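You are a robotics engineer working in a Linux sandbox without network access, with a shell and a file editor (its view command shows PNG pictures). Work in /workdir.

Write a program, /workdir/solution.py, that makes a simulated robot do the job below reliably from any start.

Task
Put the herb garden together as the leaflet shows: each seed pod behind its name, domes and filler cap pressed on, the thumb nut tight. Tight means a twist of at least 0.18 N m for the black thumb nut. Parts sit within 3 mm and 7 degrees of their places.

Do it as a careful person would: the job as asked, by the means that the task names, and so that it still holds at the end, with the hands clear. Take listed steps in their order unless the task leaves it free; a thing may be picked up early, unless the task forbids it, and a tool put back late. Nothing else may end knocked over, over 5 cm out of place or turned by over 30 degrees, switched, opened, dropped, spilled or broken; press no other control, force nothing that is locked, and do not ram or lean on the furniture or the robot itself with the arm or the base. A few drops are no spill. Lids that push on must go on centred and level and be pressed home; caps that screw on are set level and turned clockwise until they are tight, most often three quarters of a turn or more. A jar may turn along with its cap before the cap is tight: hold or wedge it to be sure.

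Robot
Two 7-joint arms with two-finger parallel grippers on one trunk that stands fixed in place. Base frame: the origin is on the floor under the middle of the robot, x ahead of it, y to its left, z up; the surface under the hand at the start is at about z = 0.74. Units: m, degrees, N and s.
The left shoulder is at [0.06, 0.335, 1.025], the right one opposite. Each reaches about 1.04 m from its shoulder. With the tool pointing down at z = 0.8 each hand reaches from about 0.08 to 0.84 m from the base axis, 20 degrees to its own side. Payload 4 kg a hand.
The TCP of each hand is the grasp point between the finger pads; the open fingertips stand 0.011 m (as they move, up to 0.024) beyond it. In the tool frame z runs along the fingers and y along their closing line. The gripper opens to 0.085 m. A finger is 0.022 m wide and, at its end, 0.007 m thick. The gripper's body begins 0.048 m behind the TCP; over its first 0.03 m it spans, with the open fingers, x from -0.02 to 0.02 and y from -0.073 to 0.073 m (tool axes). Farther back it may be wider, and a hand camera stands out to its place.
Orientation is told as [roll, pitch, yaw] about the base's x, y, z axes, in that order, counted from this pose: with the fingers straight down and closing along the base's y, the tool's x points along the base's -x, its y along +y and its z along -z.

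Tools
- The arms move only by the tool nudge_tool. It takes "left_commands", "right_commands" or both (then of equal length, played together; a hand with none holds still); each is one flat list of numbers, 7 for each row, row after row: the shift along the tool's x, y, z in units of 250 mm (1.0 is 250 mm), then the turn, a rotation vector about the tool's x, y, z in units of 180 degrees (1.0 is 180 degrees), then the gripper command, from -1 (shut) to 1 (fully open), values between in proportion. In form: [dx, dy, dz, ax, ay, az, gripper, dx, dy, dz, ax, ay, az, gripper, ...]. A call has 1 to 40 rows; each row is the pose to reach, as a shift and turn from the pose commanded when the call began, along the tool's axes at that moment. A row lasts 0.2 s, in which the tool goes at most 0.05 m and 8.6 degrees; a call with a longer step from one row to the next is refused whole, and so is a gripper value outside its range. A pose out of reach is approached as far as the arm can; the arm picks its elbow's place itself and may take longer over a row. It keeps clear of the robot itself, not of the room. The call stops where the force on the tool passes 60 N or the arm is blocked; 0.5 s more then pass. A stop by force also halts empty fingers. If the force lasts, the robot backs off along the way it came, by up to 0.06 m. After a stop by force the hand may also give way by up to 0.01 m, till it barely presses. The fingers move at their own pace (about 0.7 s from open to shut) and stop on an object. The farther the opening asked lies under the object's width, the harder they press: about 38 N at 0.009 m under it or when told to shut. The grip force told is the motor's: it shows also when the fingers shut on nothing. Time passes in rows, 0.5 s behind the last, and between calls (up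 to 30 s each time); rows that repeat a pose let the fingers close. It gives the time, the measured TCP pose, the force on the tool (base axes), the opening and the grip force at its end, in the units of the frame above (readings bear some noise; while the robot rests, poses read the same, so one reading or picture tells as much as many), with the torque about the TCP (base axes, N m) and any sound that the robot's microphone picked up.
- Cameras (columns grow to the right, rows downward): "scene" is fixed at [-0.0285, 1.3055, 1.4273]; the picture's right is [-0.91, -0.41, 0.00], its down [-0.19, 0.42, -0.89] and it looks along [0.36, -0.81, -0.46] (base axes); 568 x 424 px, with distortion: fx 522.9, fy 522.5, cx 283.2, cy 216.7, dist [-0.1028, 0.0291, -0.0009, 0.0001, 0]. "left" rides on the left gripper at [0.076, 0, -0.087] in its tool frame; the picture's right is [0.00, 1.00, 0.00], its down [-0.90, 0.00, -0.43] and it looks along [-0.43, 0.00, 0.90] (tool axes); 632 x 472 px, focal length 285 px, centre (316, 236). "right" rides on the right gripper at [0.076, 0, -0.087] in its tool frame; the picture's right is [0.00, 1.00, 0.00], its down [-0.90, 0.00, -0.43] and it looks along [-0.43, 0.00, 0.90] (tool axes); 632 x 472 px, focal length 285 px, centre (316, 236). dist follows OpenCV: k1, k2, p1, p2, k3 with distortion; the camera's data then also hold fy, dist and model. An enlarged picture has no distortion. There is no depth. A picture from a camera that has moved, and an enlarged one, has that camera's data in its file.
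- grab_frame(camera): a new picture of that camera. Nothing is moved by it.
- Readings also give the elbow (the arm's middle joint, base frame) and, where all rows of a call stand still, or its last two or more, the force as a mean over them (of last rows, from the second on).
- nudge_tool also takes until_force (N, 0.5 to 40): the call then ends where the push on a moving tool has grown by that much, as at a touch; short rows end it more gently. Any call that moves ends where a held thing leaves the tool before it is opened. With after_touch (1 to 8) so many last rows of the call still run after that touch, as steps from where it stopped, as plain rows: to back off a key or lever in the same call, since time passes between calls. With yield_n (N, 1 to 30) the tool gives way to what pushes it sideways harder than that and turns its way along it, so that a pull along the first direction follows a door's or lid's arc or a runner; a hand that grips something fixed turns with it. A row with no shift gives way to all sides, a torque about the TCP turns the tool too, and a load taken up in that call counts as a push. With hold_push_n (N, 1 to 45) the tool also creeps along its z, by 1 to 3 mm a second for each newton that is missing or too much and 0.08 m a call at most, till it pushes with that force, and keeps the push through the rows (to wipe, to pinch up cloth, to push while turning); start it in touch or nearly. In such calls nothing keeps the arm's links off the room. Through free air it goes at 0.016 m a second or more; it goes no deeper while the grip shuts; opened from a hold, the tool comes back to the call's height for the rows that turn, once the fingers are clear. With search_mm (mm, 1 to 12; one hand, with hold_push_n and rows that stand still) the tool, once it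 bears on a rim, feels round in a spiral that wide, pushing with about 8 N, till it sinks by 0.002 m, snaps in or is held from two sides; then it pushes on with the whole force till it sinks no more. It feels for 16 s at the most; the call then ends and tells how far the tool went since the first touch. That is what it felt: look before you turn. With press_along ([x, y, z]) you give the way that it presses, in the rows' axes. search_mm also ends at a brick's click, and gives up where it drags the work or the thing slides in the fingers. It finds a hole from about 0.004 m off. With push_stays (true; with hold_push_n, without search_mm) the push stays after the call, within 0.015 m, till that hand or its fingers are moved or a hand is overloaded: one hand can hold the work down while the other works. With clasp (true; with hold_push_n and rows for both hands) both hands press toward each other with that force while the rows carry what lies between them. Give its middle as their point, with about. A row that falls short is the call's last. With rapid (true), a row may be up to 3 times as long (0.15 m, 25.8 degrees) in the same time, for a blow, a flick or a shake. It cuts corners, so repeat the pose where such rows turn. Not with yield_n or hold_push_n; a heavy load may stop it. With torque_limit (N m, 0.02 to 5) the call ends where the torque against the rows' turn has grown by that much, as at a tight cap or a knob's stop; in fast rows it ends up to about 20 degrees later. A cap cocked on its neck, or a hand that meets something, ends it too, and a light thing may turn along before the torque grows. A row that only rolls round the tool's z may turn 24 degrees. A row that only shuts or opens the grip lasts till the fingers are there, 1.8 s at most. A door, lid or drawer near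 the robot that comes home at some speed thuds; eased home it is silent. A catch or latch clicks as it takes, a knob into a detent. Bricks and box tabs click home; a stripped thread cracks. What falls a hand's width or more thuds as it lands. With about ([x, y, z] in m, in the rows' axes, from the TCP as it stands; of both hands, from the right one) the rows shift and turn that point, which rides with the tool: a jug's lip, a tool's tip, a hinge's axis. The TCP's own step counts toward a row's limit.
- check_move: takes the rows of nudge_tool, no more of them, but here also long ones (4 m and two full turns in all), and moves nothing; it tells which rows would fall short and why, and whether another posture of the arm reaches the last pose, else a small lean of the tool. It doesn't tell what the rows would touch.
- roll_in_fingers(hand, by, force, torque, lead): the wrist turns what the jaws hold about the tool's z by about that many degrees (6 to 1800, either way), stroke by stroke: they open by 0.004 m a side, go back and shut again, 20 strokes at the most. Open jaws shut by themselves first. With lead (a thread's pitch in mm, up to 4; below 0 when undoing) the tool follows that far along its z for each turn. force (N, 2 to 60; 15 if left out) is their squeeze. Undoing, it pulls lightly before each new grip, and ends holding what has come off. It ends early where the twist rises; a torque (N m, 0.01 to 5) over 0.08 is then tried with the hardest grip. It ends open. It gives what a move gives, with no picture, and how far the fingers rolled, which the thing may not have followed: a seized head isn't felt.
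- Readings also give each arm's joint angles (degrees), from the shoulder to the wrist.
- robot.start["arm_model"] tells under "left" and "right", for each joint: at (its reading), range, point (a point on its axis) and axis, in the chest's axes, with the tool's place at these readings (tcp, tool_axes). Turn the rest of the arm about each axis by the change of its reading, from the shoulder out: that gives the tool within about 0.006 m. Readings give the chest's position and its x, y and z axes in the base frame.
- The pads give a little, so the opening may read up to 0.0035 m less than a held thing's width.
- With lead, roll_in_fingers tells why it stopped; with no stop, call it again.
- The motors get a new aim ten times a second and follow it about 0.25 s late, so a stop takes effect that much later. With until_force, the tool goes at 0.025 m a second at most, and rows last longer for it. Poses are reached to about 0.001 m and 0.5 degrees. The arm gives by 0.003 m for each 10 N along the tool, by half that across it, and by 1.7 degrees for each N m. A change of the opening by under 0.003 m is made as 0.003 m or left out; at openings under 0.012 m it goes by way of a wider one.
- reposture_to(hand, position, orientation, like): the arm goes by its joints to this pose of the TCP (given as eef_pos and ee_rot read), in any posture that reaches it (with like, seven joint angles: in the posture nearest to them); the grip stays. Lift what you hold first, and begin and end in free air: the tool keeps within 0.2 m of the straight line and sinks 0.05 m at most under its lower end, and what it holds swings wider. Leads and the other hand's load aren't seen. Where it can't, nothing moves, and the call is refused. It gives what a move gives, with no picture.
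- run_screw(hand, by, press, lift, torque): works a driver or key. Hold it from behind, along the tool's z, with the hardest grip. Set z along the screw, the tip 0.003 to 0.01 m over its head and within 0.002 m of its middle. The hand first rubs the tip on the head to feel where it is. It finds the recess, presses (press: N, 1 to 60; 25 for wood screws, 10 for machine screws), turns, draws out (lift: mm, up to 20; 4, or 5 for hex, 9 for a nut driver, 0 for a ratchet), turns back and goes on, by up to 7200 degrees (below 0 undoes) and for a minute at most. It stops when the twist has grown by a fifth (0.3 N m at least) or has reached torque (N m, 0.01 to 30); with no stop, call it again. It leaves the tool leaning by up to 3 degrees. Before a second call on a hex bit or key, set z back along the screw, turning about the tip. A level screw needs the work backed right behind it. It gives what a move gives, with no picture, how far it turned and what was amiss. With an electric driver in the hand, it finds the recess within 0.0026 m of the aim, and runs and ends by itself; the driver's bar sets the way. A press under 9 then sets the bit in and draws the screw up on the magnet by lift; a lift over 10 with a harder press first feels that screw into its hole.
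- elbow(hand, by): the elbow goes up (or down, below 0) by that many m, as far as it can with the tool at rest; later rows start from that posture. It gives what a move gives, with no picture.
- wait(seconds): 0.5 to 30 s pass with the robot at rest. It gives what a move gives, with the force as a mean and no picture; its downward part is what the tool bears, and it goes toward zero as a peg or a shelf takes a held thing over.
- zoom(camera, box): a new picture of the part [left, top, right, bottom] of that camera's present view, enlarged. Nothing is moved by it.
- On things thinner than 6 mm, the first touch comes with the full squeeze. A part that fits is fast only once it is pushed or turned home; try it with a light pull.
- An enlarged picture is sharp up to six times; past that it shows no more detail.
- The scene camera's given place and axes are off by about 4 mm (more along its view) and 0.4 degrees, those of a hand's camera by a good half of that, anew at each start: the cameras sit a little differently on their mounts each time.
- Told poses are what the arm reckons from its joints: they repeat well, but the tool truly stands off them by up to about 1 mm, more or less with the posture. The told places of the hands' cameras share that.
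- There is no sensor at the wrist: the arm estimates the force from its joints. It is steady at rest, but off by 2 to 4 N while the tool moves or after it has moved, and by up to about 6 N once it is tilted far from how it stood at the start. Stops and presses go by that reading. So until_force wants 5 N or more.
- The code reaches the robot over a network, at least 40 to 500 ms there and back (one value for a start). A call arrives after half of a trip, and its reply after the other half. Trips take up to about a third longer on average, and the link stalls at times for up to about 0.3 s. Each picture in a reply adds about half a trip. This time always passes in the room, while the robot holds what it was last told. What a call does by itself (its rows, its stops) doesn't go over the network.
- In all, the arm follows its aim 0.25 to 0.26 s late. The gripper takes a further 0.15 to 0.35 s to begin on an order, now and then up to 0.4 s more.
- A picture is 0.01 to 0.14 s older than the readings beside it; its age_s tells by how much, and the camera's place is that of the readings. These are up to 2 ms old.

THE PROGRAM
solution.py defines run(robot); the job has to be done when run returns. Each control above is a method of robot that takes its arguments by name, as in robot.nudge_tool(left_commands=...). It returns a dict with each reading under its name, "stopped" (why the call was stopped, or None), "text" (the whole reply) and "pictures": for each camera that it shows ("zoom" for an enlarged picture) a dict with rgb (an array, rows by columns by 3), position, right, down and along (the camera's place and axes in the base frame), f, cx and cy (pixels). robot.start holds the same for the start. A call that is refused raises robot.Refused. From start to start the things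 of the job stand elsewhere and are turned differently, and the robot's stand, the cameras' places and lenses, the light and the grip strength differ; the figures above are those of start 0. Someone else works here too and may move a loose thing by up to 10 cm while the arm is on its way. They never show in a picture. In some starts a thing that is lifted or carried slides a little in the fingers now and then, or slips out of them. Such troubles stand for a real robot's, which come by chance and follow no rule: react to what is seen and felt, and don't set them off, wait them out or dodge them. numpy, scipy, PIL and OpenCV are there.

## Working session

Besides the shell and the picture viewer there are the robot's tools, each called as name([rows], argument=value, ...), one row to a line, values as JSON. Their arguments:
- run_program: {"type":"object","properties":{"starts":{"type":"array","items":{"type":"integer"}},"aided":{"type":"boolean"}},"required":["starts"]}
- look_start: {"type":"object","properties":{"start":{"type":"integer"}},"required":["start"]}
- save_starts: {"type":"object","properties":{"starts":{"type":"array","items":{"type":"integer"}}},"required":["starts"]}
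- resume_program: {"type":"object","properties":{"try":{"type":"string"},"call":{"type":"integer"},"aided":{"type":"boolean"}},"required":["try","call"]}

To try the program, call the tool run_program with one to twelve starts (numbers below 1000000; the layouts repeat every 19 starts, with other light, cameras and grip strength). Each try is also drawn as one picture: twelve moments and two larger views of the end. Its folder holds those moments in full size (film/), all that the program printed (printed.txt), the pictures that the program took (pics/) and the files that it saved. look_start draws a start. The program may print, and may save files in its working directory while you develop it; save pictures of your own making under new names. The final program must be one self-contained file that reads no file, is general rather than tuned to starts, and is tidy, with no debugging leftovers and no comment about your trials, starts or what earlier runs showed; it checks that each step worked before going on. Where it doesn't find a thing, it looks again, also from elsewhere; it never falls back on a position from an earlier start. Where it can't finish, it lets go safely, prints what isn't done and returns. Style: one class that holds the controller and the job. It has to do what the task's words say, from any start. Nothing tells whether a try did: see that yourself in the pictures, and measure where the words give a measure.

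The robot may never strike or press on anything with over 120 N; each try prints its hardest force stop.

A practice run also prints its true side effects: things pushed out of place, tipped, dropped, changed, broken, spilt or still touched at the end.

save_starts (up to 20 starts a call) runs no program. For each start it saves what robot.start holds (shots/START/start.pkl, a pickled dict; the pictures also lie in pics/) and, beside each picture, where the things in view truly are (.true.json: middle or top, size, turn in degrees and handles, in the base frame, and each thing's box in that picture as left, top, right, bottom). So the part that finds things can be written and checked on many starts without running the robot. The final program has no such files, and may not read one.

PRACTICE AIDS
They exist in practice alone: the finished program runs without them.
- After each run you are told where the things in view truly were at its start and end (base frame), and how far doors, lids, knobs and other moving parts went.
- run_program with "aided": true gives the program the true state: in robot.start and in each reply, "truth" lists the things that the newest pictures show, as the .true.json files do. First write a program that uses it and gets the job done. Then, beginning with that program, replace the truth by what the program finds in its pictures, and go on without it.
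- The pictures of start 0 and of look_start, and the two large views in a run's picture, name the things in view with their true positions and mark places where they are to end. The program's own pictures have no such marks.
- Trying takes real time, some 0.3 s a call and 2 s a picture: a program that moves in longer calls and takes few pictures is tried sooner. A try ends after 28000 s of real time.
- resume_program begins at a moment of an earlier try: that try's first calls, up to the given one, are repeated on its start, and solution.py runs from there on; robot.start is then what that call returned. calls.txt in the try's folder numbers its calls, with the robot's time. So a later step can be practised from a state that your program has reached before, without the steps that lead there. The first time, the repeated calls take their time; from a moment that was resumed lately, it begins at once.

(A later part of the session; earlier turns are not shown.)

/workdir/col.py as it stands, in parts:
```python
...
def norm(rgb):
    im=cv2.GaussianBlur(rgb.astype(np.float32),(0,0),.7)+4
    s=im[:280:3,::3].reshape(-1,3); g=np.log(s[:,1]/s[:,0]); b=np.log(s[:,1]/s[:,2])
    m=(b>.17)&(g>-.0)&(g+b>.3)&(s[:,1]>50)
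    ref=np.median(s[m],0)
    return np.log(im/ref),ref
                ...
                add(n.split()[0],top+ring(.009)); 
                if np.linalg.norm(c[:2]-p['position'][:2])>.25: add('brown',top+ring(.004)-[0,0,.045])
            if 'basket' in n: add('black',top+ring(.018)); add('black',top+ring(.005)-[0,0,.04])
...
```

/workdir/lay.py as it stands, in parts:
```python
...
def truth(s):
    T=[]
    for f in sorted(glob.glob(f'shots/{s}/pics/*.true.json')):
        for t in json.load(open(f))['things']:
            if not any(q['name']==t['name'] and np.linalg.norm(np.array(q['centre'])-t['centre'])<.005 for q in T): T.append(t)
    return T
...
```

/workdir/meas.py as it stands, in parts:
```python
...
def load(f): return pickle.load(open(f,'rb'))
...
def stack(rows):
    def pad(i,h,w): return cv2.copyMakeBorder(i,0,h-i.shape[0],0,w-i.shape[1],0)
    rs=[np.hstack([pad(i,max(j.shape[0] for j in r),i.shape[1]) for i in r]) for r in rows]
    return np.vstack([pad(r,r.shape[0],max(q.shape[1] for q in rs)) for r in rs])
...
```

View /workdir/v/m1.png

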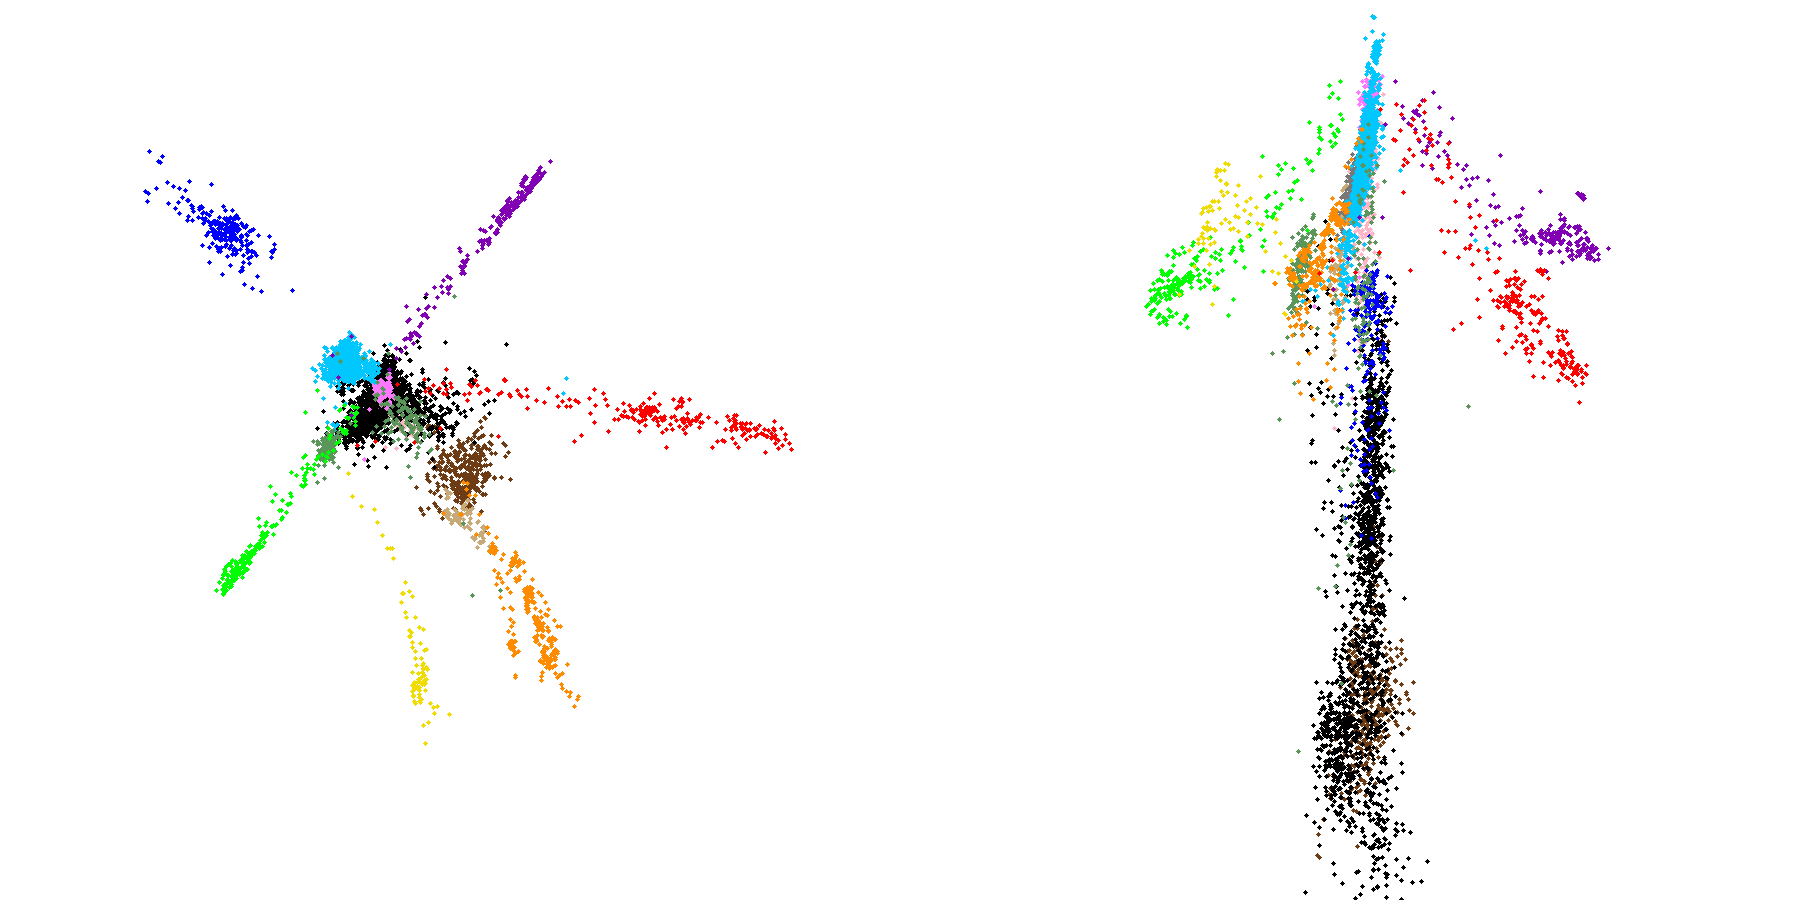

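```bash
mkdir -p /workdir/src; cd /workdir/src; cat > a_head.py <<'E'
"""Puts the herb garden together with two arms, guided by the hand cameras.

Lengths are in millimetres and angles in degrees. A pose is a 4 x 4 matrix in the base frame.
A part's own frame stands on the middle of its foot; the frames of trough, deck and hood have
x along their length and y toward the post.
"""
from itertools import product
from types import SimpleNamespace as Record

import cv2
import numpy as np
from scipy.optimize import least_squares
from scipy.spatial.transform import Rotation

HANDS = ('left', 'right')
TABLE = 740.0
WORKSPACE = ((180, 1020), (-760, 760))

# Colour classes. A pixel may belong to several; one that is hidden or explained has none.
MAT, PALE, BLACK, BROWN, WOOD, CLEAR, BLUE, PURPLE, RED, ORANGE, YELLOW, GREEN, SEEN = (
    1 << bit for bit in range(13))
HERBS = {'basil': GREEN, 'chive': PURPLE, 'dill': YELLOW, 'thyme': RED}
LABEL = GREEN | PURPLE | YELLOW | RED

# The kit. Deck places are in the deck's frame, the others in the trough's.
DECK_FOOT, DECK_TOP = 64, 8
PLANT_HOLES = [(x, -8) for x in (-115, -50, 50, 115)]
LABEL_Y = -43.5
FILLER_HOLE, DIPSTICK_HOLE = (82.5, 34), (-82.5, 35.5)
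SOCKET_Y, RIM = 78.5, 72
POST_FOOT, SHOULDER, STUD_TOP = 30, 150, 181
HUB_Y, HUB_TOP = 46, 20

# The robot.
SHOULDERS = {'left': np.array([60., 335, 1025]), 'right': np.array([60., -335, 1025])}
UPPER_ARM, FOREARM, WRIST_TO_TCP = 420.8, 314.3, 309.5
CAMERA = np.array([76., 0, -87])
WIDEST = 85


class HerbGarden:
    """The controller (seeing, planning, moving) and the job."""

    class Setback(Exception):
        """A step did not work out; it may be tried again."""

    def __init__(self, robot):
        self.robot = robot
        self.state = robot.start
        self.shapes = self.build_shapes()
        self.parts = {}
        self.mount = {hand: np.eye(4) for hand in HANDS}
        self.mat_colour = {}
        self.opening = {hand: WIDEST for hand in HANDS}
        self.held = {hand: None for hand in HANDS}

    # ---------------------------------------------------------------- geometry

    @staticmethod
    def frame(x=0., y=0., z=0., roll=0., pitch=0., yaw=0.):
        pose = np.eye(4)
        pose[:3, :3] = Rotation.from_euler('xyz', [roll, pitch, yaw], degrees=True).as_matrix()
        pose[:3, 3] = x, y, z
        return pose

    @staticmethod
    def apply(pose, points):
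        return np.asarray(points) @ pose[:3, :3].T + pose[:3, 3]

    @staticmethod
    def shifted(pose, x=0., y=0., z=0.):
        moved = pose.copy()
        moved[:3, 3] += x, y, z
        return moved

    @staticmethod
    def heading(vector):
        return np.degrees(np.arctan2(vector[1], vector[0]))

    @staticmethod
    def resample(loop, spacing):
        """Evenly spaced points on a closed polygon, and the edge that each lies on."""
        closed = np.vstack([loop, loop[:1]])
        way = np.r_[0, np.cumsum(np.linalg.norm(np.diff(closed, axis=0), axis=1))]
        count = max(8, int(way[-1] / spacing))
        at = (np.arange(count) + .5) * way[-1] / count
        points = np.column_stack([np.interp(at, way, column) for column in closed.T])
        return points, np.searchsorted(way, at) - 1

    def solid(self, colours, levels, core=(0, 0), at=(0, 0), on=None, lean=0.):
        """A convex body: a rectangle (half sizes: core) grown by a radius at each (z, radius).

        With `on` it is a flat mark on that body of its shape. `lean` shears it along y.
        """
        angles = np.radians(np.arange(4.5, 360, 9))
        circle = np.column_stack([np.cos(angles), np.sin(angles)])

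        def ring(z, radius, inset=0.):
            half = np.maximum(np.array(core) - max(inset - radius, 0), 0)
            flat = np.sign(circle) * half + circle * max(radius - inset, .01) + at
            return np.column_stack([flat + (0, lean * z), np.full(len(flat), z)])

        heights, radii = np.array(levels, float).T
        skin = [self.resample(ring(z, np.interp(z, heights, radii)), 4)[0]
                for z in np.unique(np.r_[heights, np.arange(heights[0], heights[-1], 14)])]
        skin += [self.resample(ring(heights[-1], radii[-1], inset), 10)[0]
                 for inset in np.arange(8, min(core) + radii[-1], 8)]
        return Record(colours=colours, on=on, skin=np.vstack(skin),
                      corners=np.vstack([ring(z, radius) for z, radius in levels]))

    def build_shapes(self):
        """What each kind of thing looks like: its bodies, then the marks on them."""
        solid = self.solid
        shapes = {
            'trough': [
                solid(PALE, [(0, 5), (3, 8), (RIM - 2, 8), (RIM, 6.5)], (157, 52)),
                solid(PALE, [(0, .5), (RIM, .5)], (18, 18), (0, SOCKET_Y)),
                solid(0, [(RIM, .3)], (9.2, 9.2), (0, SOCKET_Y), on=1)],
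            'deck': [
                solid(PALE, [(0, 5), (DECK_TOP, 5)], (153, 48)),
                solid(PALE, [(DECK_TOP, 3), (28, 3), (30, 1)], (4, 27)),
                *[solid(LABEL, [(DECK_TOP, .1)], (25, 7), (x, LABEL_Y), on=0)
                  for x, _ in PLANT_HOLES],
                *[solid(0, [(DECK_TOP, 21)], at=hole, on=0) for hole in PLANT_HOLES],
                solid(0, [(DECK_TOP, 10.5)], at=FILLER_HOLE, on=0),
                solid(0, [(DECK_TOP, 7.8)], at=DIPSTICK_HOLE, on=0)],
            'basket': [
                solid(BLACK, [(42, 23.5), (56, 23.5)]),
                solid(BLACK, [(0, 15.5), (2, 16.5), (42, 20.5)])],
            'dome': [solid(CLEAR, [(0, 27), (28, 27), (36, 23)])],
            'cap': [
                solid(BLUE, [(10, 14), (23, 14), (24, 13)]),
                solid(BLUE, [(0, 9), (2, 10.3), (10, 10.3)])],
            'dipstick': [
                solid(ORANGE, [(49, 11), (69, 11), (71, 9)]),
                solid(PALE | BLACK, [(0, 6), (2, 7.2), (49, 7.2)])],
            'post': [
                solid(0, [(0, .1), (SHOULDER, .1)], (8.9, 8.9)),
                solid(0, [(SHOULDER, 2), (167, 2), (169, .5)], (4.2, 4.2)),
                solid(0, [(169, 3), (STUD_TOP - 1, 3), (STUD_TOP, 2.3)]),
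                solid(0, [(STUD_TOP, 2.3)], on=2)],
            'hood': [
                solid(PALE, [(0, 1), (3, 4), (17, 4), (20, 1)], (136, 20), (0, -37.5)),
                solid(PALE, [(0, .5), (HUB_TOP, .5)], (15, 15), (0, HUB_Y)),
                solid(PALE, [(2, 1), (16, 1)], (11, 23), (0, 8.5)),
                solid(0, [(HUB_TOP, .2)], (6.3, 6.3), (0, HUB_Y), on=1)],
            'nut': [solid(BLACK, [(0, 15), (16.5, 15), (18, 13.5)])],
            'holder': [
                solid(WOOD, [(0, 1), (35, 1)], (19, 54), (0, -25)),
                solid(BROWN | BLACK, [(35, 8)], at=(0, -55), on=0)],
            'leaflet': [solid(PALE, [(0, 1), (230, 1)], (170, 2), lean=.7)],
        }
        for herb, colour in HERBS.items():
            shapes[herb] = [solid(colour, [(46, 15), (54, 15)]),
                            solid(BROWN | BLACK, [(0, 11.5), (1.5, 12.5), (28, 15), (46, 15)])]
        return shapes

E
cat > b_see.py <<'E'
    # ---------------------------------------------------------------- seeing

    @staticmethod
    def project(view, points):
        local = (points - view.pose[:3, 3]) @ view.pose[:3, :3]
        return view.centre + view.focal * local[..., :2] / np.maximum(local[..., 2:], 5)

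    @staticmethod
    def classes_at(view, pixels):
        rows, columns = view.classes.shape
        u = np.clip(np.rint(pixels[..., 0]), 0, columns - 1).astype(int)
        v = np.clip(np.rint(pixels[..., 1]), 0, rows - 1).astype(int)
        return view.classes[v, u]

    def make_view(self, hand, picture):
        """Sorts a picture's pixels by colour, with the green mat as the reference."""
        rgb = cv2.GaussianBlur(picture['rgb'].astype(np.float32), (0, 0), .7) + 4
        sample = np.log(rgb[::4, ::4].reshape(-1, 3))
        red, blue = (sample[:, 1:2] - sample[:, ::2]).T
        mat = sample[(blue > .17) & (red > 0) & (red + blue > .3) & (sample[:, 1] > 3.9)]
        if len(mat) > 3000 or hand not in self.mat_colour:
            self.mat_colour[hand] = np.median(mat, axis=0)
        ratio = np.log(rgb) - self.mat_colour[hand]
        light = ratio.mean(axis=2)
        a, b = ratio[..., 0] - ratio[..., 1] - .16, ratio[..., 2] - ratio[..., 1] - .17
        chroma, hue = np.hypot(a, b), np.degrees(np.arctan2(b, a))

        def tinted(middle, spread, least, most=9.):
            return (abs((hue - middle + 180) % 360 - 180) < spread) & (chroma > least) & (chroma < most)

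        lit = light > -1
        rules = {
            MAT: tinted(-133, 28, .13, .42) & (light > -1.3),
            PALE: (chroma < .13) & (light > -.3),
            BLACK: (light < -1.3) | (light < -.2) & (chroma < .14) | (light < -.8) & (a > -.08),
            BROWN: tinted(-42, 35, .15) & (light < -.6),
            WOOD: tinted(-55, 18, .25, .68) & lit,
            CLEAR: (b - a > .08) & (chroma < .4) & (light > -.15),
            BLUE: tinted(133, 25, .3), PURPLE: tinted(56, 22, .25) & lit,
            RED: tinted(-5, 20, .4) & lit, ORANGE: tinted(-54, 16, .62) & lit,
            YELLOW: tinted(-83, 12, .45) & lit, GREEN: tinted(-128, 20, .42) & lit}
        classes = np.full(light.shape, SEEN, np.uint16)
        for colour, mask in rules.items():
            classes[mask] |= colour
        classes[[0, 1, -2, -1]] = classes[:, [0, 1, -2, -1]] = 0
        grey = rgb.mean(axis=2)
        told = np.eye(4)
        told[:3] = np.column_stack([picture['right'], picture['down'], picture['along'],
                                    1000 * np.asarray(picture['position'])])
        view = Record(hand=hand, told=told, pose=told @ self.mount[hand], tool=self.tool(hand),
                      focal=picture['f'], centre=np.array([picture['cx'], picture['cy']]) - .5,
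                      classes=classes,
                      shades=np.dstack([grey, 1.5 * (rgb[..., 0] - rgb[..., 1]),
                                        1.5 * (rgb[..., 2] - rgb[..., 1])]))
        for box in self.finger_boxes(self.gap(hand)):
            corners = np.array(list(product(*box.T)))
            self.blank(view, self.apply(view.tool, corners), grow=1.5)
        return view

    def blank(self, view, corners, colours=SEEN, grow=1.5):
        """Takes the pixels of these colours inside a body's outline out of a view."""
        mask = np.zeros(view.classes.shape, np.uint8)
        hull = cv2.convexHull(np.rint(self.project(view, corners)).astype(np.int32))
        distance = np.linalg.norm(corners.mean(axis=0) - view.pose[:3, 3])
        cv2.fillConvexPoly(mask, hull, 1)
        cv2.polylines(mask, [hull], True, 1, int(2 * grow * view.focal / distance) + 2)
        view.classes[(mask > 0) & (view.classes & colours > 0)] = 0

    def without(self, view, parts, by_colour=False):
        """A copy of a view in which these parts count neither for nor against anything."""
        view = Record(**{**vars(view), 'classes': view.classes.copy()})
        for part in parts:
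            for body in self.shapes[part.kind]:
                colours = body.colours if by_colour and body.colours else SEEN
                self.blank(view, self.apply(part.pose, body.corners), colours)
        return view

    def outline(self, shape, pose, view, spacing=2.5):
        """Points on a shape's outline in a view, their outward normals and the colours inside."""
        eye = view.pose[:3, 3]
        loops = []
        for body in shape:
            corners = self.apply(pose, body.corners)
            order = cv2.convexHull(self.project(view, corners).astype(np.float32), returnPoints=False)
            loop = corners[order[:, 0]]
            normals = np.cross(np.roll(loop, -1, axis=0) - loop, loop - eye)
            normals /= np.linalg.norm(normals, axis=1, keepdims=True) + 1e-9
            loops.append((loop, normals))
        rows = []
        for index, (body, (loop, normals)) in enumerate(zip(shape, loops)):
            length = np.linalg.norm(np.roll(loop, -1, axis=0) - loop, axis=1).sum()
            points, edge = self.resample(loop, np.clip(spacing, length / 160, length / 32))
            keep = np.ones(len(points), bool)
            for other, (_, walls) in enumerate(loops):
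                in_front = other > body.on if body.on is not None else other != index
                if in_front and shape[other].on is None:
                    keep &= ((points - eye) @ walls.T).max(axis=1) > .5
            rows.append((points[keep], normals[edge][keep], np.full(keep.sum(), body.colours),
                         np.full(keep.sum(), index)))
        return [np.concatenate(column) for column in zip(*rows)]

    def edges(self, shape, pose, view, reach):
        """Looks across a shape's outline for edges: how far off they are and how strong."""
        points, normals, colours, _ = self.outline(shape, pose, view)
        total = len(points)
        seen = self.classes_at(view, self.project(view, points)) > 0
        points, normals, colours = points[seen], normals[seen], colours[seen, None]
        if len(points) < 8:
            return None
        pixel = np.median((points - view.pose[:3, 3]) @ view.pose[:3, 2]) / view.focal
        step = max(.5 * pixel, reach / 40)
        side = max(2, round(max(1.5 * pixel, 1.) / step))
        count = int(reach / step) + 2 * side + 1
        offsets = step * np.arange(-count, count + 1)
        pixels = self.project(view, points[:, None] + offsets[:, None] * normals[:, None])
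        shades = cv2.remap(view.shades, pixels.astype(np.float32), None, cv2.INTER_LINEAR,
                           borderMode=cv2.BORDER_REPLICATE)
        slope = np.linalg.norm(np.roll(shades, -1, axis=1) - np.roll(shades, 1, axis=1), axis=2)
        before, after = np.roll(slope, 1, axis=1), np.roll(slope, -1, axis=1)
        peak = (slope > before) & (slope >= after)
        peak[:, :side + 1] = peak[:, -side - 1:] = False
        offsets = offsets + step * (after - before) / np.maximum(4 * slope - 2 * before - 2 * after, 1e-6) * peak
        classes = self.classes_at(view, pixels)
        inside, outside = np.roll(classes, side, axis=1), np.roll(classes, -side, axis=1)
        fitting = (colours == 0) | (inside & colours > 0) & (outside & colours == 0)
        contrast = slope * max(1., pixel / step) / 2
        strength = peak * (classes > 0) * (.25 + .75 * fitting) * contrast ** 2 / (contrast ** 2 + 40)
        return Record(points=points, normals=normals, offsets=offsets, strength=strength,
                      pixel=pixel, total=total)

    def fit(self, shape, pose, views, slack, reach=6., about=None):
        """Moves a shape until its outline lies on the edges in the views.

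        `slack` tells how far it may shift along and turn round the axes of the frame `about`.
        The result's `match` is the share of the visible outline that has found an edge.
        """
        about = self.frame(*pose[:3, 3]) if about is None else about
        slack = np.maximum(slack, 1e-4) * np.r_[1, 1, 1, np.radians([1, 1, 1])]
        axes, change = about[:3, :3], np.zeros(6)
        result = Record(pose=pose, match=0., shown=0., found=[])
        for widths in ((reach / 2, reach / 2, reach / 3), (reach / 4, reach / 6, 0), (0, 0, 0)):
            found = [self.edges(shape, result.pose, view, max(3 * widths[0], 3)) for view in views]
            if not any(found):
                return Record(pose=pose, match=0., shown=0., found=[])
            pivot, step = about[:3, 3] + axes @ change[:3], np.zeros(6)
            for width in np.repeat(widths, 2):
                stiffness, pull = np.diag(slack ** -2), -change / slack ** 2
                for seen in filter(None, found):
                    sigma = max(width, .45, .7 * seen.pixel)
                    rates = np.hstack([seen.normals @ axes, np.cross(seen.points - pivot, seen.normals) @ axes])
                    near = seen.strength * np.exp(-.5 * ((seen.offsets - (rates @ step)[:, None]) / sigma) ** 2)
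                    support = near.sum(axis=1)
                    seen.weight = support / (support + .12)
                    seen.target = (near * seen.offsets).sum(axis=1) / (support + 1e-9)
                    trust = seen.weight / max(seen.pixel, .6) ** 2
                    stiffness += rates.T @ (trust[:, None] * rates)
                    pull += rates.T @ (trust * seen.target)
                step = np.linalg.solve(stiffness, pull)
            change += step
            move = self.frame(*change[:3], *np.degrees(change[3:]))
            weights = np.concatenate([seen.weight for seen in found if seen])
            result = Record(pose=about @ move @ np.linalg.inv(about) @ pose, found=found,
                            match=np.mean(weights > .5),
                            shown=max(len(seen.points) / seen.total for seen in found if seen))
        return result

    def likeness(self, shape, pose, views):
        """How well the colours inside and outside a shape's outline agree with it (1 at best)."""
        tally = np.zeros((len(shape), 2))
        for view in views:
            points, normals, colours, body = self.outline(shape, pose, view)
            inside = self.classes_at(view, self.project(view, points - 2.5 * normals))
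            outside = self.classes_at(view, self.project(view, points + 3.5 * normals))
            agree = np.where(inside & colours, 1., np.where(inside & MAT, -1., -.3)) - (outside & colours > 0)
            counts = (inside > 0) & (colours > 0)
            np.add.at(tally, body[counts], np.column_stack([agree, np.ones(len(agree))])[counts])
        weight = np.sqrt(tally[:, 1])
        return (weight * tally[:, 0] / (tally[:, 1] + 1)).sum() / (weight.sum() + .5)

    def proposals(self, shape, stances, views, area, count):
        """Likely poses of a shape: its top view is slid over the views' evidence in plan."""
        cell = 4.
        xs, ys = (np.arange(low, high, cell) for low, high in area)
        grid = np.stack([*np.meshgrid(xs, ys, indexing='ij'), np.zeros((len(xs), len(ys)))], axis=-1)
        above = Record(pose=self.frame(0, 0, 5000, 180), focal=5000., centre=np.zeros(2))
        classes, evidence = {}, {}

        def plan(level, colours):
            if level not in classes:
                classes[level] = np.array([self.classes_at(view, self.project(view, grid + (0, 0, level)))
                                           for view in views])
            if (level, colours) not in evidence:
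                seen = classes[level]
                votes = np.where(seen & colours, 1., np.where(seen & MAT, -1., -.4 * (seen > 0)))
                evidence[level, colours] = np.float32(votes.sum(axis=0) / ((seen > 0).sum(axis=0) + .3))
            return evidence[level, colours]

        scores = []
        for stance in stances:
            points, normals, colours, _ = self.outline(shape, stance, above, 4)
            levels = np.rint(points[:, 2] / 6) * 6
            half = int(abs(points[:, :2]).max() / cell) + 3
            score = np.zeros(grid.shape[:2], np.float32)
            for level, colour in set(zip(levels[colours > 0], colours[colours > 0])):
                chosen = (levels == level) & (colours == colour)
                kernel = np.zeros((2 * half + 1,) * 2, np.float32)
                for offset, vote in ((-3, .6), (6, -.4)):
                    cells = np.rint((points + offset * normals)[chosen, :2] / cell).astype(int) + half
                    np.add.at(kernel, tuple(cells.T), vote / (colours > 0).sum())
                score += cv2.filter2D(plan(level, colour), -1, kernel, borderType=cv2.BORDER_CONSTANT)
            scores.append(score)
        scores, poses = np.array(scores), []
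        while len(poses) < count and scores.max() > .15:
            best, i, j = np.unravel_index(scores.argmax(), scores.shape)
            poses.append(self.shifted(stances[best], xs[i], ys[j]))
            alike = [np.trace(stance[:3, :3].T @ stances[best][:3, :3]) > 2.5 for stance in stances]
            scores[alike, max(i - 5, 0):i + 6, max(j - 5, 0):j + 6] = 0
        return poses

E
cat > c_tmp.py <<'E'
    def tool(self, hand):
        pose = self.frame(*1000 * np.array(self.state[hand + '_eef_pos']), *self.state[hand + '_ee_rot'])
        return pose @ np.diag([-1., 1, -1, 1])

    def gap(self, hand):
        return 1000 * self.state[hand + '_finger_gap']

    @staticmethod
    def fingertip(gap):
        """How far the fingertips stand beyond the TCP at this opening."""
        return np.sqrt(57.15 ** 2 - (gap / 2 - 4.9) ** 2) - 32.3

    def finger_boxes(self, gap):
        """Boxes (low and high corner, tool frame) round the fingers and their links."""
        half, tip = gap / 2, self.fingertip(gap)
        one_side = np.array([
            [(-11, half, tip - 38), (11, half + 7.5, tip)],
            [(-11, half, tip - 45), (11, half + 14, tip - 7)],
            [(-19.5, min(half, 20), tip - 62), (19.5, half + 20, tip - 40)],
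            [(-14, half, tip - 62), (14, half + 32, tip - 45)],
            [(-19.5, 6, -92), (19.5, 58 + gap / 6, tip - 62)]])
        other_side = np.sort(one_side * (1, -1, 1), axis=1)
        return np.vstack([one_side, other_side, [[(-20, -42, -100), (20, 42, -48)]]])
E
cd ..; cat > tp.py <<'E'
import pickle,numpy as np,cv2,time,types
from scipy.spatial.transform import Rotation
src=''.join(open('src/'+f).read() for f in('a_head.py','b_see.py','c_tmp.py'))
exec(src)
def G(s=3): return HerbGarden(types.SimpleNamespace(start=pickle.load(open(f'shots/{s}/start.pkl','rb'))))
def pv(g,f,hand='left',gap=.085):
    p=pickle.load(open(f,'rb'))
    Rc=np.c_[p['right'],p['down'],p['along']]; M=np.array([[0,1,0],[-.9025,0,-.4307],[-.4307,0,.9025]]).T
    R=Rc@M.T; t=np.array(p['position'])-R@[.076,0,-.087]
    g.state=dict(g.state); g.state[hand+'_eef_pos']=t; g.state[hand+'_ee_rot']=Rotation.from_matrix(R@np.diag([-1,1,-1.])).as_euler('xyz',degrees=True); g.state[hand+'_finger_gap']=gap
    v=g.make_view(hand,p); v.rgb=p['rgb']; return v
def draw(g,v,items,sc=1,im=None):
    im=cv2.resize(v.rgb[:,:,::-1],None,fx=sc,fy=sc,interpolation=cv2.INTER_CUBIC) if im is None else im
    for shape,pose in items:
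        P,N,C,B=g.outline(g.shapes[shape] if isinstance(shape,str) else shape,pose,v)
        px=g.project(v,P); ok=g.classes_at(v,px)>0
        for (a,b),o in zip((px+.5)*sc-.5,ok):
            if abs(a)<5000 and abs(b)<5000: cv2.circle(im,(int(a*8),int(b*8)),7,(255,0,255) if o else (255,255,0),-1,cv2.LINE_AA,3)
    return im
def cls(v):
    im=np.zeros((*v.classes.shape,3),np.uint8)
    for c,col in((SEEN,(128,0,128)),(MAT,(60,110,60)),(PALE,(230,230,230)),(BLACK,(70,70,70)),(BROWN,(20,60,110)),(WOOD,(100,160,200)),(CLEAR,(255,220,150)),(BLUE,(255,0,0)),(PURPLE,(220,0,160)),(RED,(0,0,255)),(ORANGE,(0,130,255)),(YELLOW,(0,240,255)),(GREEN,(0,255,0))): im[v.classes&c>0]=col
    return im
def tile(ims,n,f='v/m1.png',sc=1):
    ims=[cv2.resize(i,None,fx=sc,fy=sc,interpolation=cv2.INTER_AREA) for i in ims]
    while len(ims)%n: ims.append(ims[0]*0)
    cv2.imwrite(f,np.vstack([np.hstack(ims[i:i+n]) for i in range(0,len(ims),n)]))
def ps(p): return np.r_[p[:3,3],Rotation.from_matrix(p[:3,:3]).as_euler('xyz',degrees=True)].round(2).tolist()
E
cat > t1.py <<'E'
from tp import *
ims=[]
for s,h in((0,'left'),(4,'right'),(16,'right'),(7,'left'),(9,'right'),(17,'left')):
    g=G(s); t=time.time(); v=g.make_view(h,g.state['pictures'][h]); print(time.time()-t); ims.append(cls(v))
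g=G(3); g.make_view('left',g.state['pictures']['left']);g.make_view('right',g.state['pictures']['right'])
for f,h,gap in(('004_start3/a2','left',.014),('004_start3/a8','right',.047),('004_start3/b3','right',.054),('007_start3/a1','left',.028),('007_start3/a7','left',.018),('008_start3/a6','left',.03)):
    v=pv(g,'runs/'+f+'.pkl',h,gap); ims.append(cv2.addWeighted(cls(v),.6,v.rgb[:,:,::-1].copy(),.7,0))
tile(ims,3)
E
python3 t1.py
```

```text
0.07708120346069336
0.08617162704467773
0.08089876174926758
0.08737874031066895
0.0778346061706543
0.08551836013793945
```

View /workdir/v/m1.png

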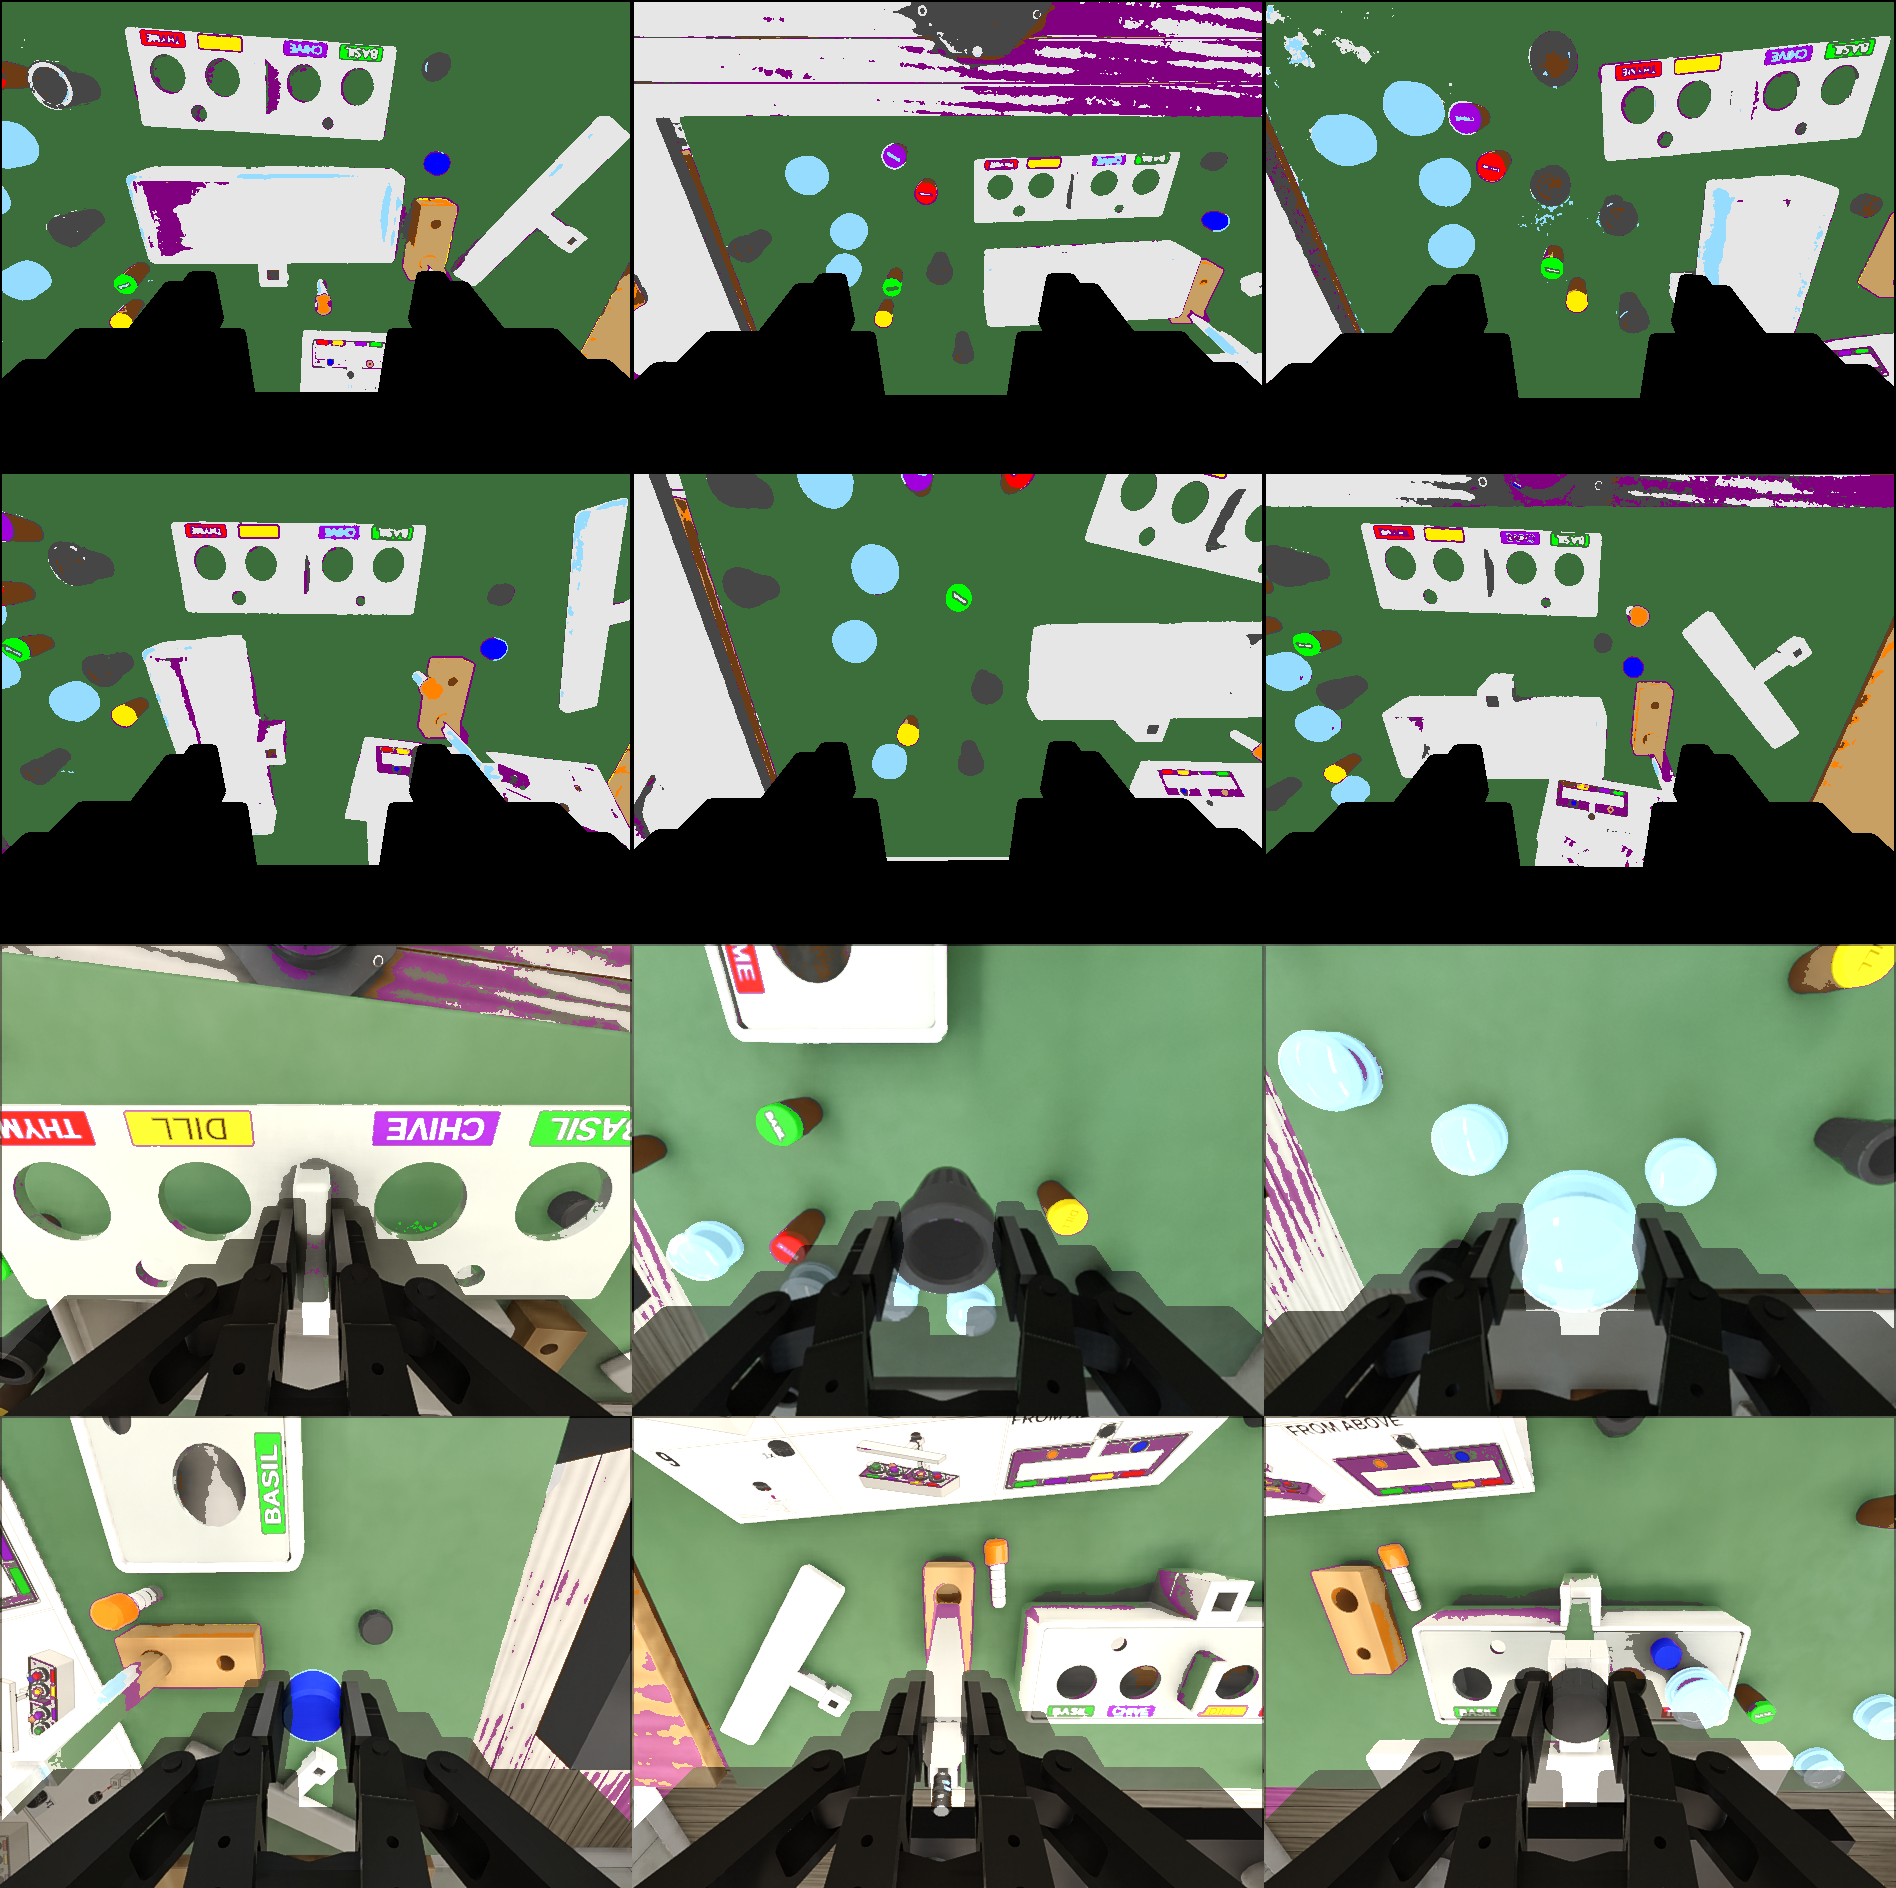

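```bash
cd /workdir; sed -i 's/PALE: (chroma < .13) \& (light > -.3),/PALE: (chroma < .13) \& (light > -.3) | (chroma < .18) \& (light > 0) \& (a > -.04),/; s/(light < -.2) \& (chroma < .14)/(light < -.03) \& (chroma < .14)/' src/b_see.py
cat >> tp.py <<'E'
def resid(g,kind,pose,v,reach=2.5):
    shape=g.shapes[kind]; P,N,C,B=g.outline(shape,pose,v); ok=g.classes_at(v,g.project(v,P))>0; B=B[ok]
    e=g.edges(shape,pose,v,reach); sc=e.strength*np.exp(-.5*(e.offsets/1.2)**2); k=sc.argmax(1); i=np.arange(len(k)); o=e.offsets[i,k]; good=sc[i,k]>.05
    n=e.normals@pose[:3,:3]; out=[]
    for b in np.unique(B):
        m=good&(B==b)
        if m.sum()<8: continue
        A=np.c_[n[m,0],n[m,1],n[m,0]**2,n[m,1]**2]; x=np.linalg.solve(A.T@A+.05*np.eye(4),A.T@o[m]); out.append(f'{b}:{x.round(1).tolist()}')
    return ' '.join(out)
E
cat > t1.py <<'E'
from tp import *
from lay import truth
T=truth(3)
for t in T: print(t['name'][:12],t['centre'][:2],t['yaw'],end='; ')
g=G(3); g.make_view('left',g.state['pictures']['left']);g.make_view('right',g.state['pictures']['right'])
F=g.frame; ims=[]
def P(n,off=0):
    t=[t for t in T if n in t['name']][0]; return F(*np.array(t['centre'][:2])*1000,t['foot_top_z'][0]*1000,0,0,t['yaw'])@F(0,off)
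for f,k,p in [('deck_a','deck',P('deck')),('deck_c','deck',P('deck')),('tr_a','trough',P('trough',-18.5)),('tr_b','trough',P('trough',-18.5)),('hood_a','hood',P('hood')),('hood_b','hood',P('hood')),('post_a','post',P('post')),('hood_a','holder',F(620,295,740,0,0,-90)),('dip_b','dipstick',P('dips'))]:
    v=pv(g,f'runs/003_start3/{f}.pkl'); t=time.time()
    r=g.fit(g.shapes[k],p,[v],[10,10,3,.2,.2,5],8); print('\n',f,round(time.time()-t,3),v.pose[:3,3].round(),round(v.focal),ps(p),ps(r.pose),round(r.match,2),round(r.shown,2),'\n',resid(g,k,r.pose,v),end='')
    ims.append(draw(g,v,[(k,r.pose)]))
tile(ims,3)
E
python3 t1.py
```

```text
herb trough [0.563, 0.045] -90.0; grey planter [0.394, 0.053] -84.0; net basket [0.414, -0.497] 133.0; green basil  [0.488, -0.174] -73.0; net basket [0.783, 0.015] 66.0; purple chive [0.339, -0.206] -31.0; net basket [0.769, -0.368] 70.0; yellow dill  [0.706, -0.251] -107.0; net basket [0.607, -0.2] -134.0; red thyme po [0.47, -0.283] 131.0; orange dipst [0.623, 0.239] -139.0; lamp post [0.62, 0.295] -90.0; white lamp h [0.502, 0.483] 143.0; clear dome [0.359, -0.314] -65.0; clear dome [0.455, -0.368] 50.0; clear dome [0.546, -0.373] -101.0; 
 deck_a 0.044 [ 394.   52. 1013.] 426 [394.0, 53.0, 740.0, 0.0, 0.0, -84.0] [392.37, 49.95, 739.48, -0.27, 0.05, -83.81] 0.99 0.99 
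 0:[0.1, 0.1, -0.9, -0.3] 2:[-0.6, -0.2, -0.3, -0.2] 3:[0.2, -0.2, -0.3, -0.2] 4:[-0.2, -0.2, -0.2, -0.1] 5:[0.6, -0.2, -0.3, -0.2] 6:[-0.4, 0.1, 0.0, 0.1] 7:[0.2, 0.1, 0.1, 0.0] 8:[-0.2, 0.2, 0.1, 0.1] 9:[0.5, 0.2, 0.1, 0.1] 10:[0.1, -0.0, -0.1, -0.1] 11:[-0.1, 0.4, -0.0, -0.1]
 deck_c 0.029 [ 394.   52. 1013.] 851 [394.0, 53.0, 740.0, 0.0, 0.0, -84.0] [392.27, 49.97, 739.61, -0.15, 0.11, -83.79] 1.0 0.49 
 0:[-0.4, 0.2, -0.3, -0.3] 4:[-0.2, -0.2, -0.2, -0.1] 5:[0.6, -0.2, -0.2, -0.2] 8:[-0.3, 0.2, 0.1, 0.1] 9:[0.5, 0.2, 0.2, 0.1] 10:[0.1, 0.0, -0.0, -0.1]
 tr_a 0.015 [ 564.   44. 1059.] 398 [544.5, 45.0, 740.0, 0.0, 0.0, -90.0] [543.85, 41.93, 740.71, -0.11, -0.1, -89.94] 1.0 0.67 
 0:[0.0, -0.0, 0.1, 0.1] 1:[-0.0, -0.7, 0.0, 0.4] 2:[-0.0, 0.0, -0.1, -0.0]
 tr_b 0.014 [ 564.   44. 1059.] 1139 [544.5, 45.0, 740.0, 0.0, 0.0, -90.0] [544.19, 41.98, 739.28, -0.01, 0.0, -89.88] 1.0 0.41 
 0:[0.0, 0.0, 0.0, 0.0] 1:[0.0, -0.1, 0.1, 0.1] 2:[0.0, -0.0, 0.1, -0.0]
 hood_a 0.02 [ 501.  479. 1039.] 399 [502.0, 483.0, 740.0, 0.0, 0.0, 143.0] [500.39, 479.76, 738.61, -0.07, -0.28, 143.6] 0.96 0.91 
 0:[0.6, -0.1, 0.4, -0.3] 1:[0.0, 0.8, -0.1, -0.4] 2:[-0.1, 0.0, -0.1, -0.0] 3:[0.0, 0.4, -0.3, -0.1]
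 hood_b 0.018 [ 501.  479. 1039.] 1139 [502.0, 483.0, 740.0, 0.0, 0.0, 143.0] [500.5, 479.58, 739.63, -0.05, -0.02, 143.35] 0.98 0.46 
 0:[-0.0, -0.2, -0.0, -0.2] 1:[-0.1, 0.3, -0.1, -0.3] 2:[0.0, -0.0, -0.1, -0.0] 3:[-0.0, 0.1, -0.1, -0.0]
 post_a 0.015 [ 534.  294. 1090.] 1417 [620.0, 295.0, 746.0, 0.0, 0.0, -90.0] [616.29, 292.15, 742.44, 0.03, -0.04, -89.93] 0.95 0.47 
 0:[0.1, 2.3, 0.1, -0.3] 3:[0.0, -0.2, -0.0, 0.3]
 hood_a 0.012 [ 501.  479. 1039.] 399 [620.0, 295.0, 740.0, 0.0, 0.0, -90.0] [607.3, 308.33, 762.12, 0.08, 0.15, -89.32] 0.73 0.91 
 0:[1.6, 0.3, 2.1, 0.2] 1:[0.6, -0.3, -0.6, -0.5]
 dip_b 0.012 [277. 268. 940.] 1417 [623.0, 239.0, 740.0, 0.0, 0.0, -139.0] [628.73, 238.04, 737.04, 0.05, -0.02, -139.04] 1.0 1.0 
 0:[0.1, -0.2, 0.2, -0.0] 1:[-0.2, 0.2, -0.0, 0.3]
```

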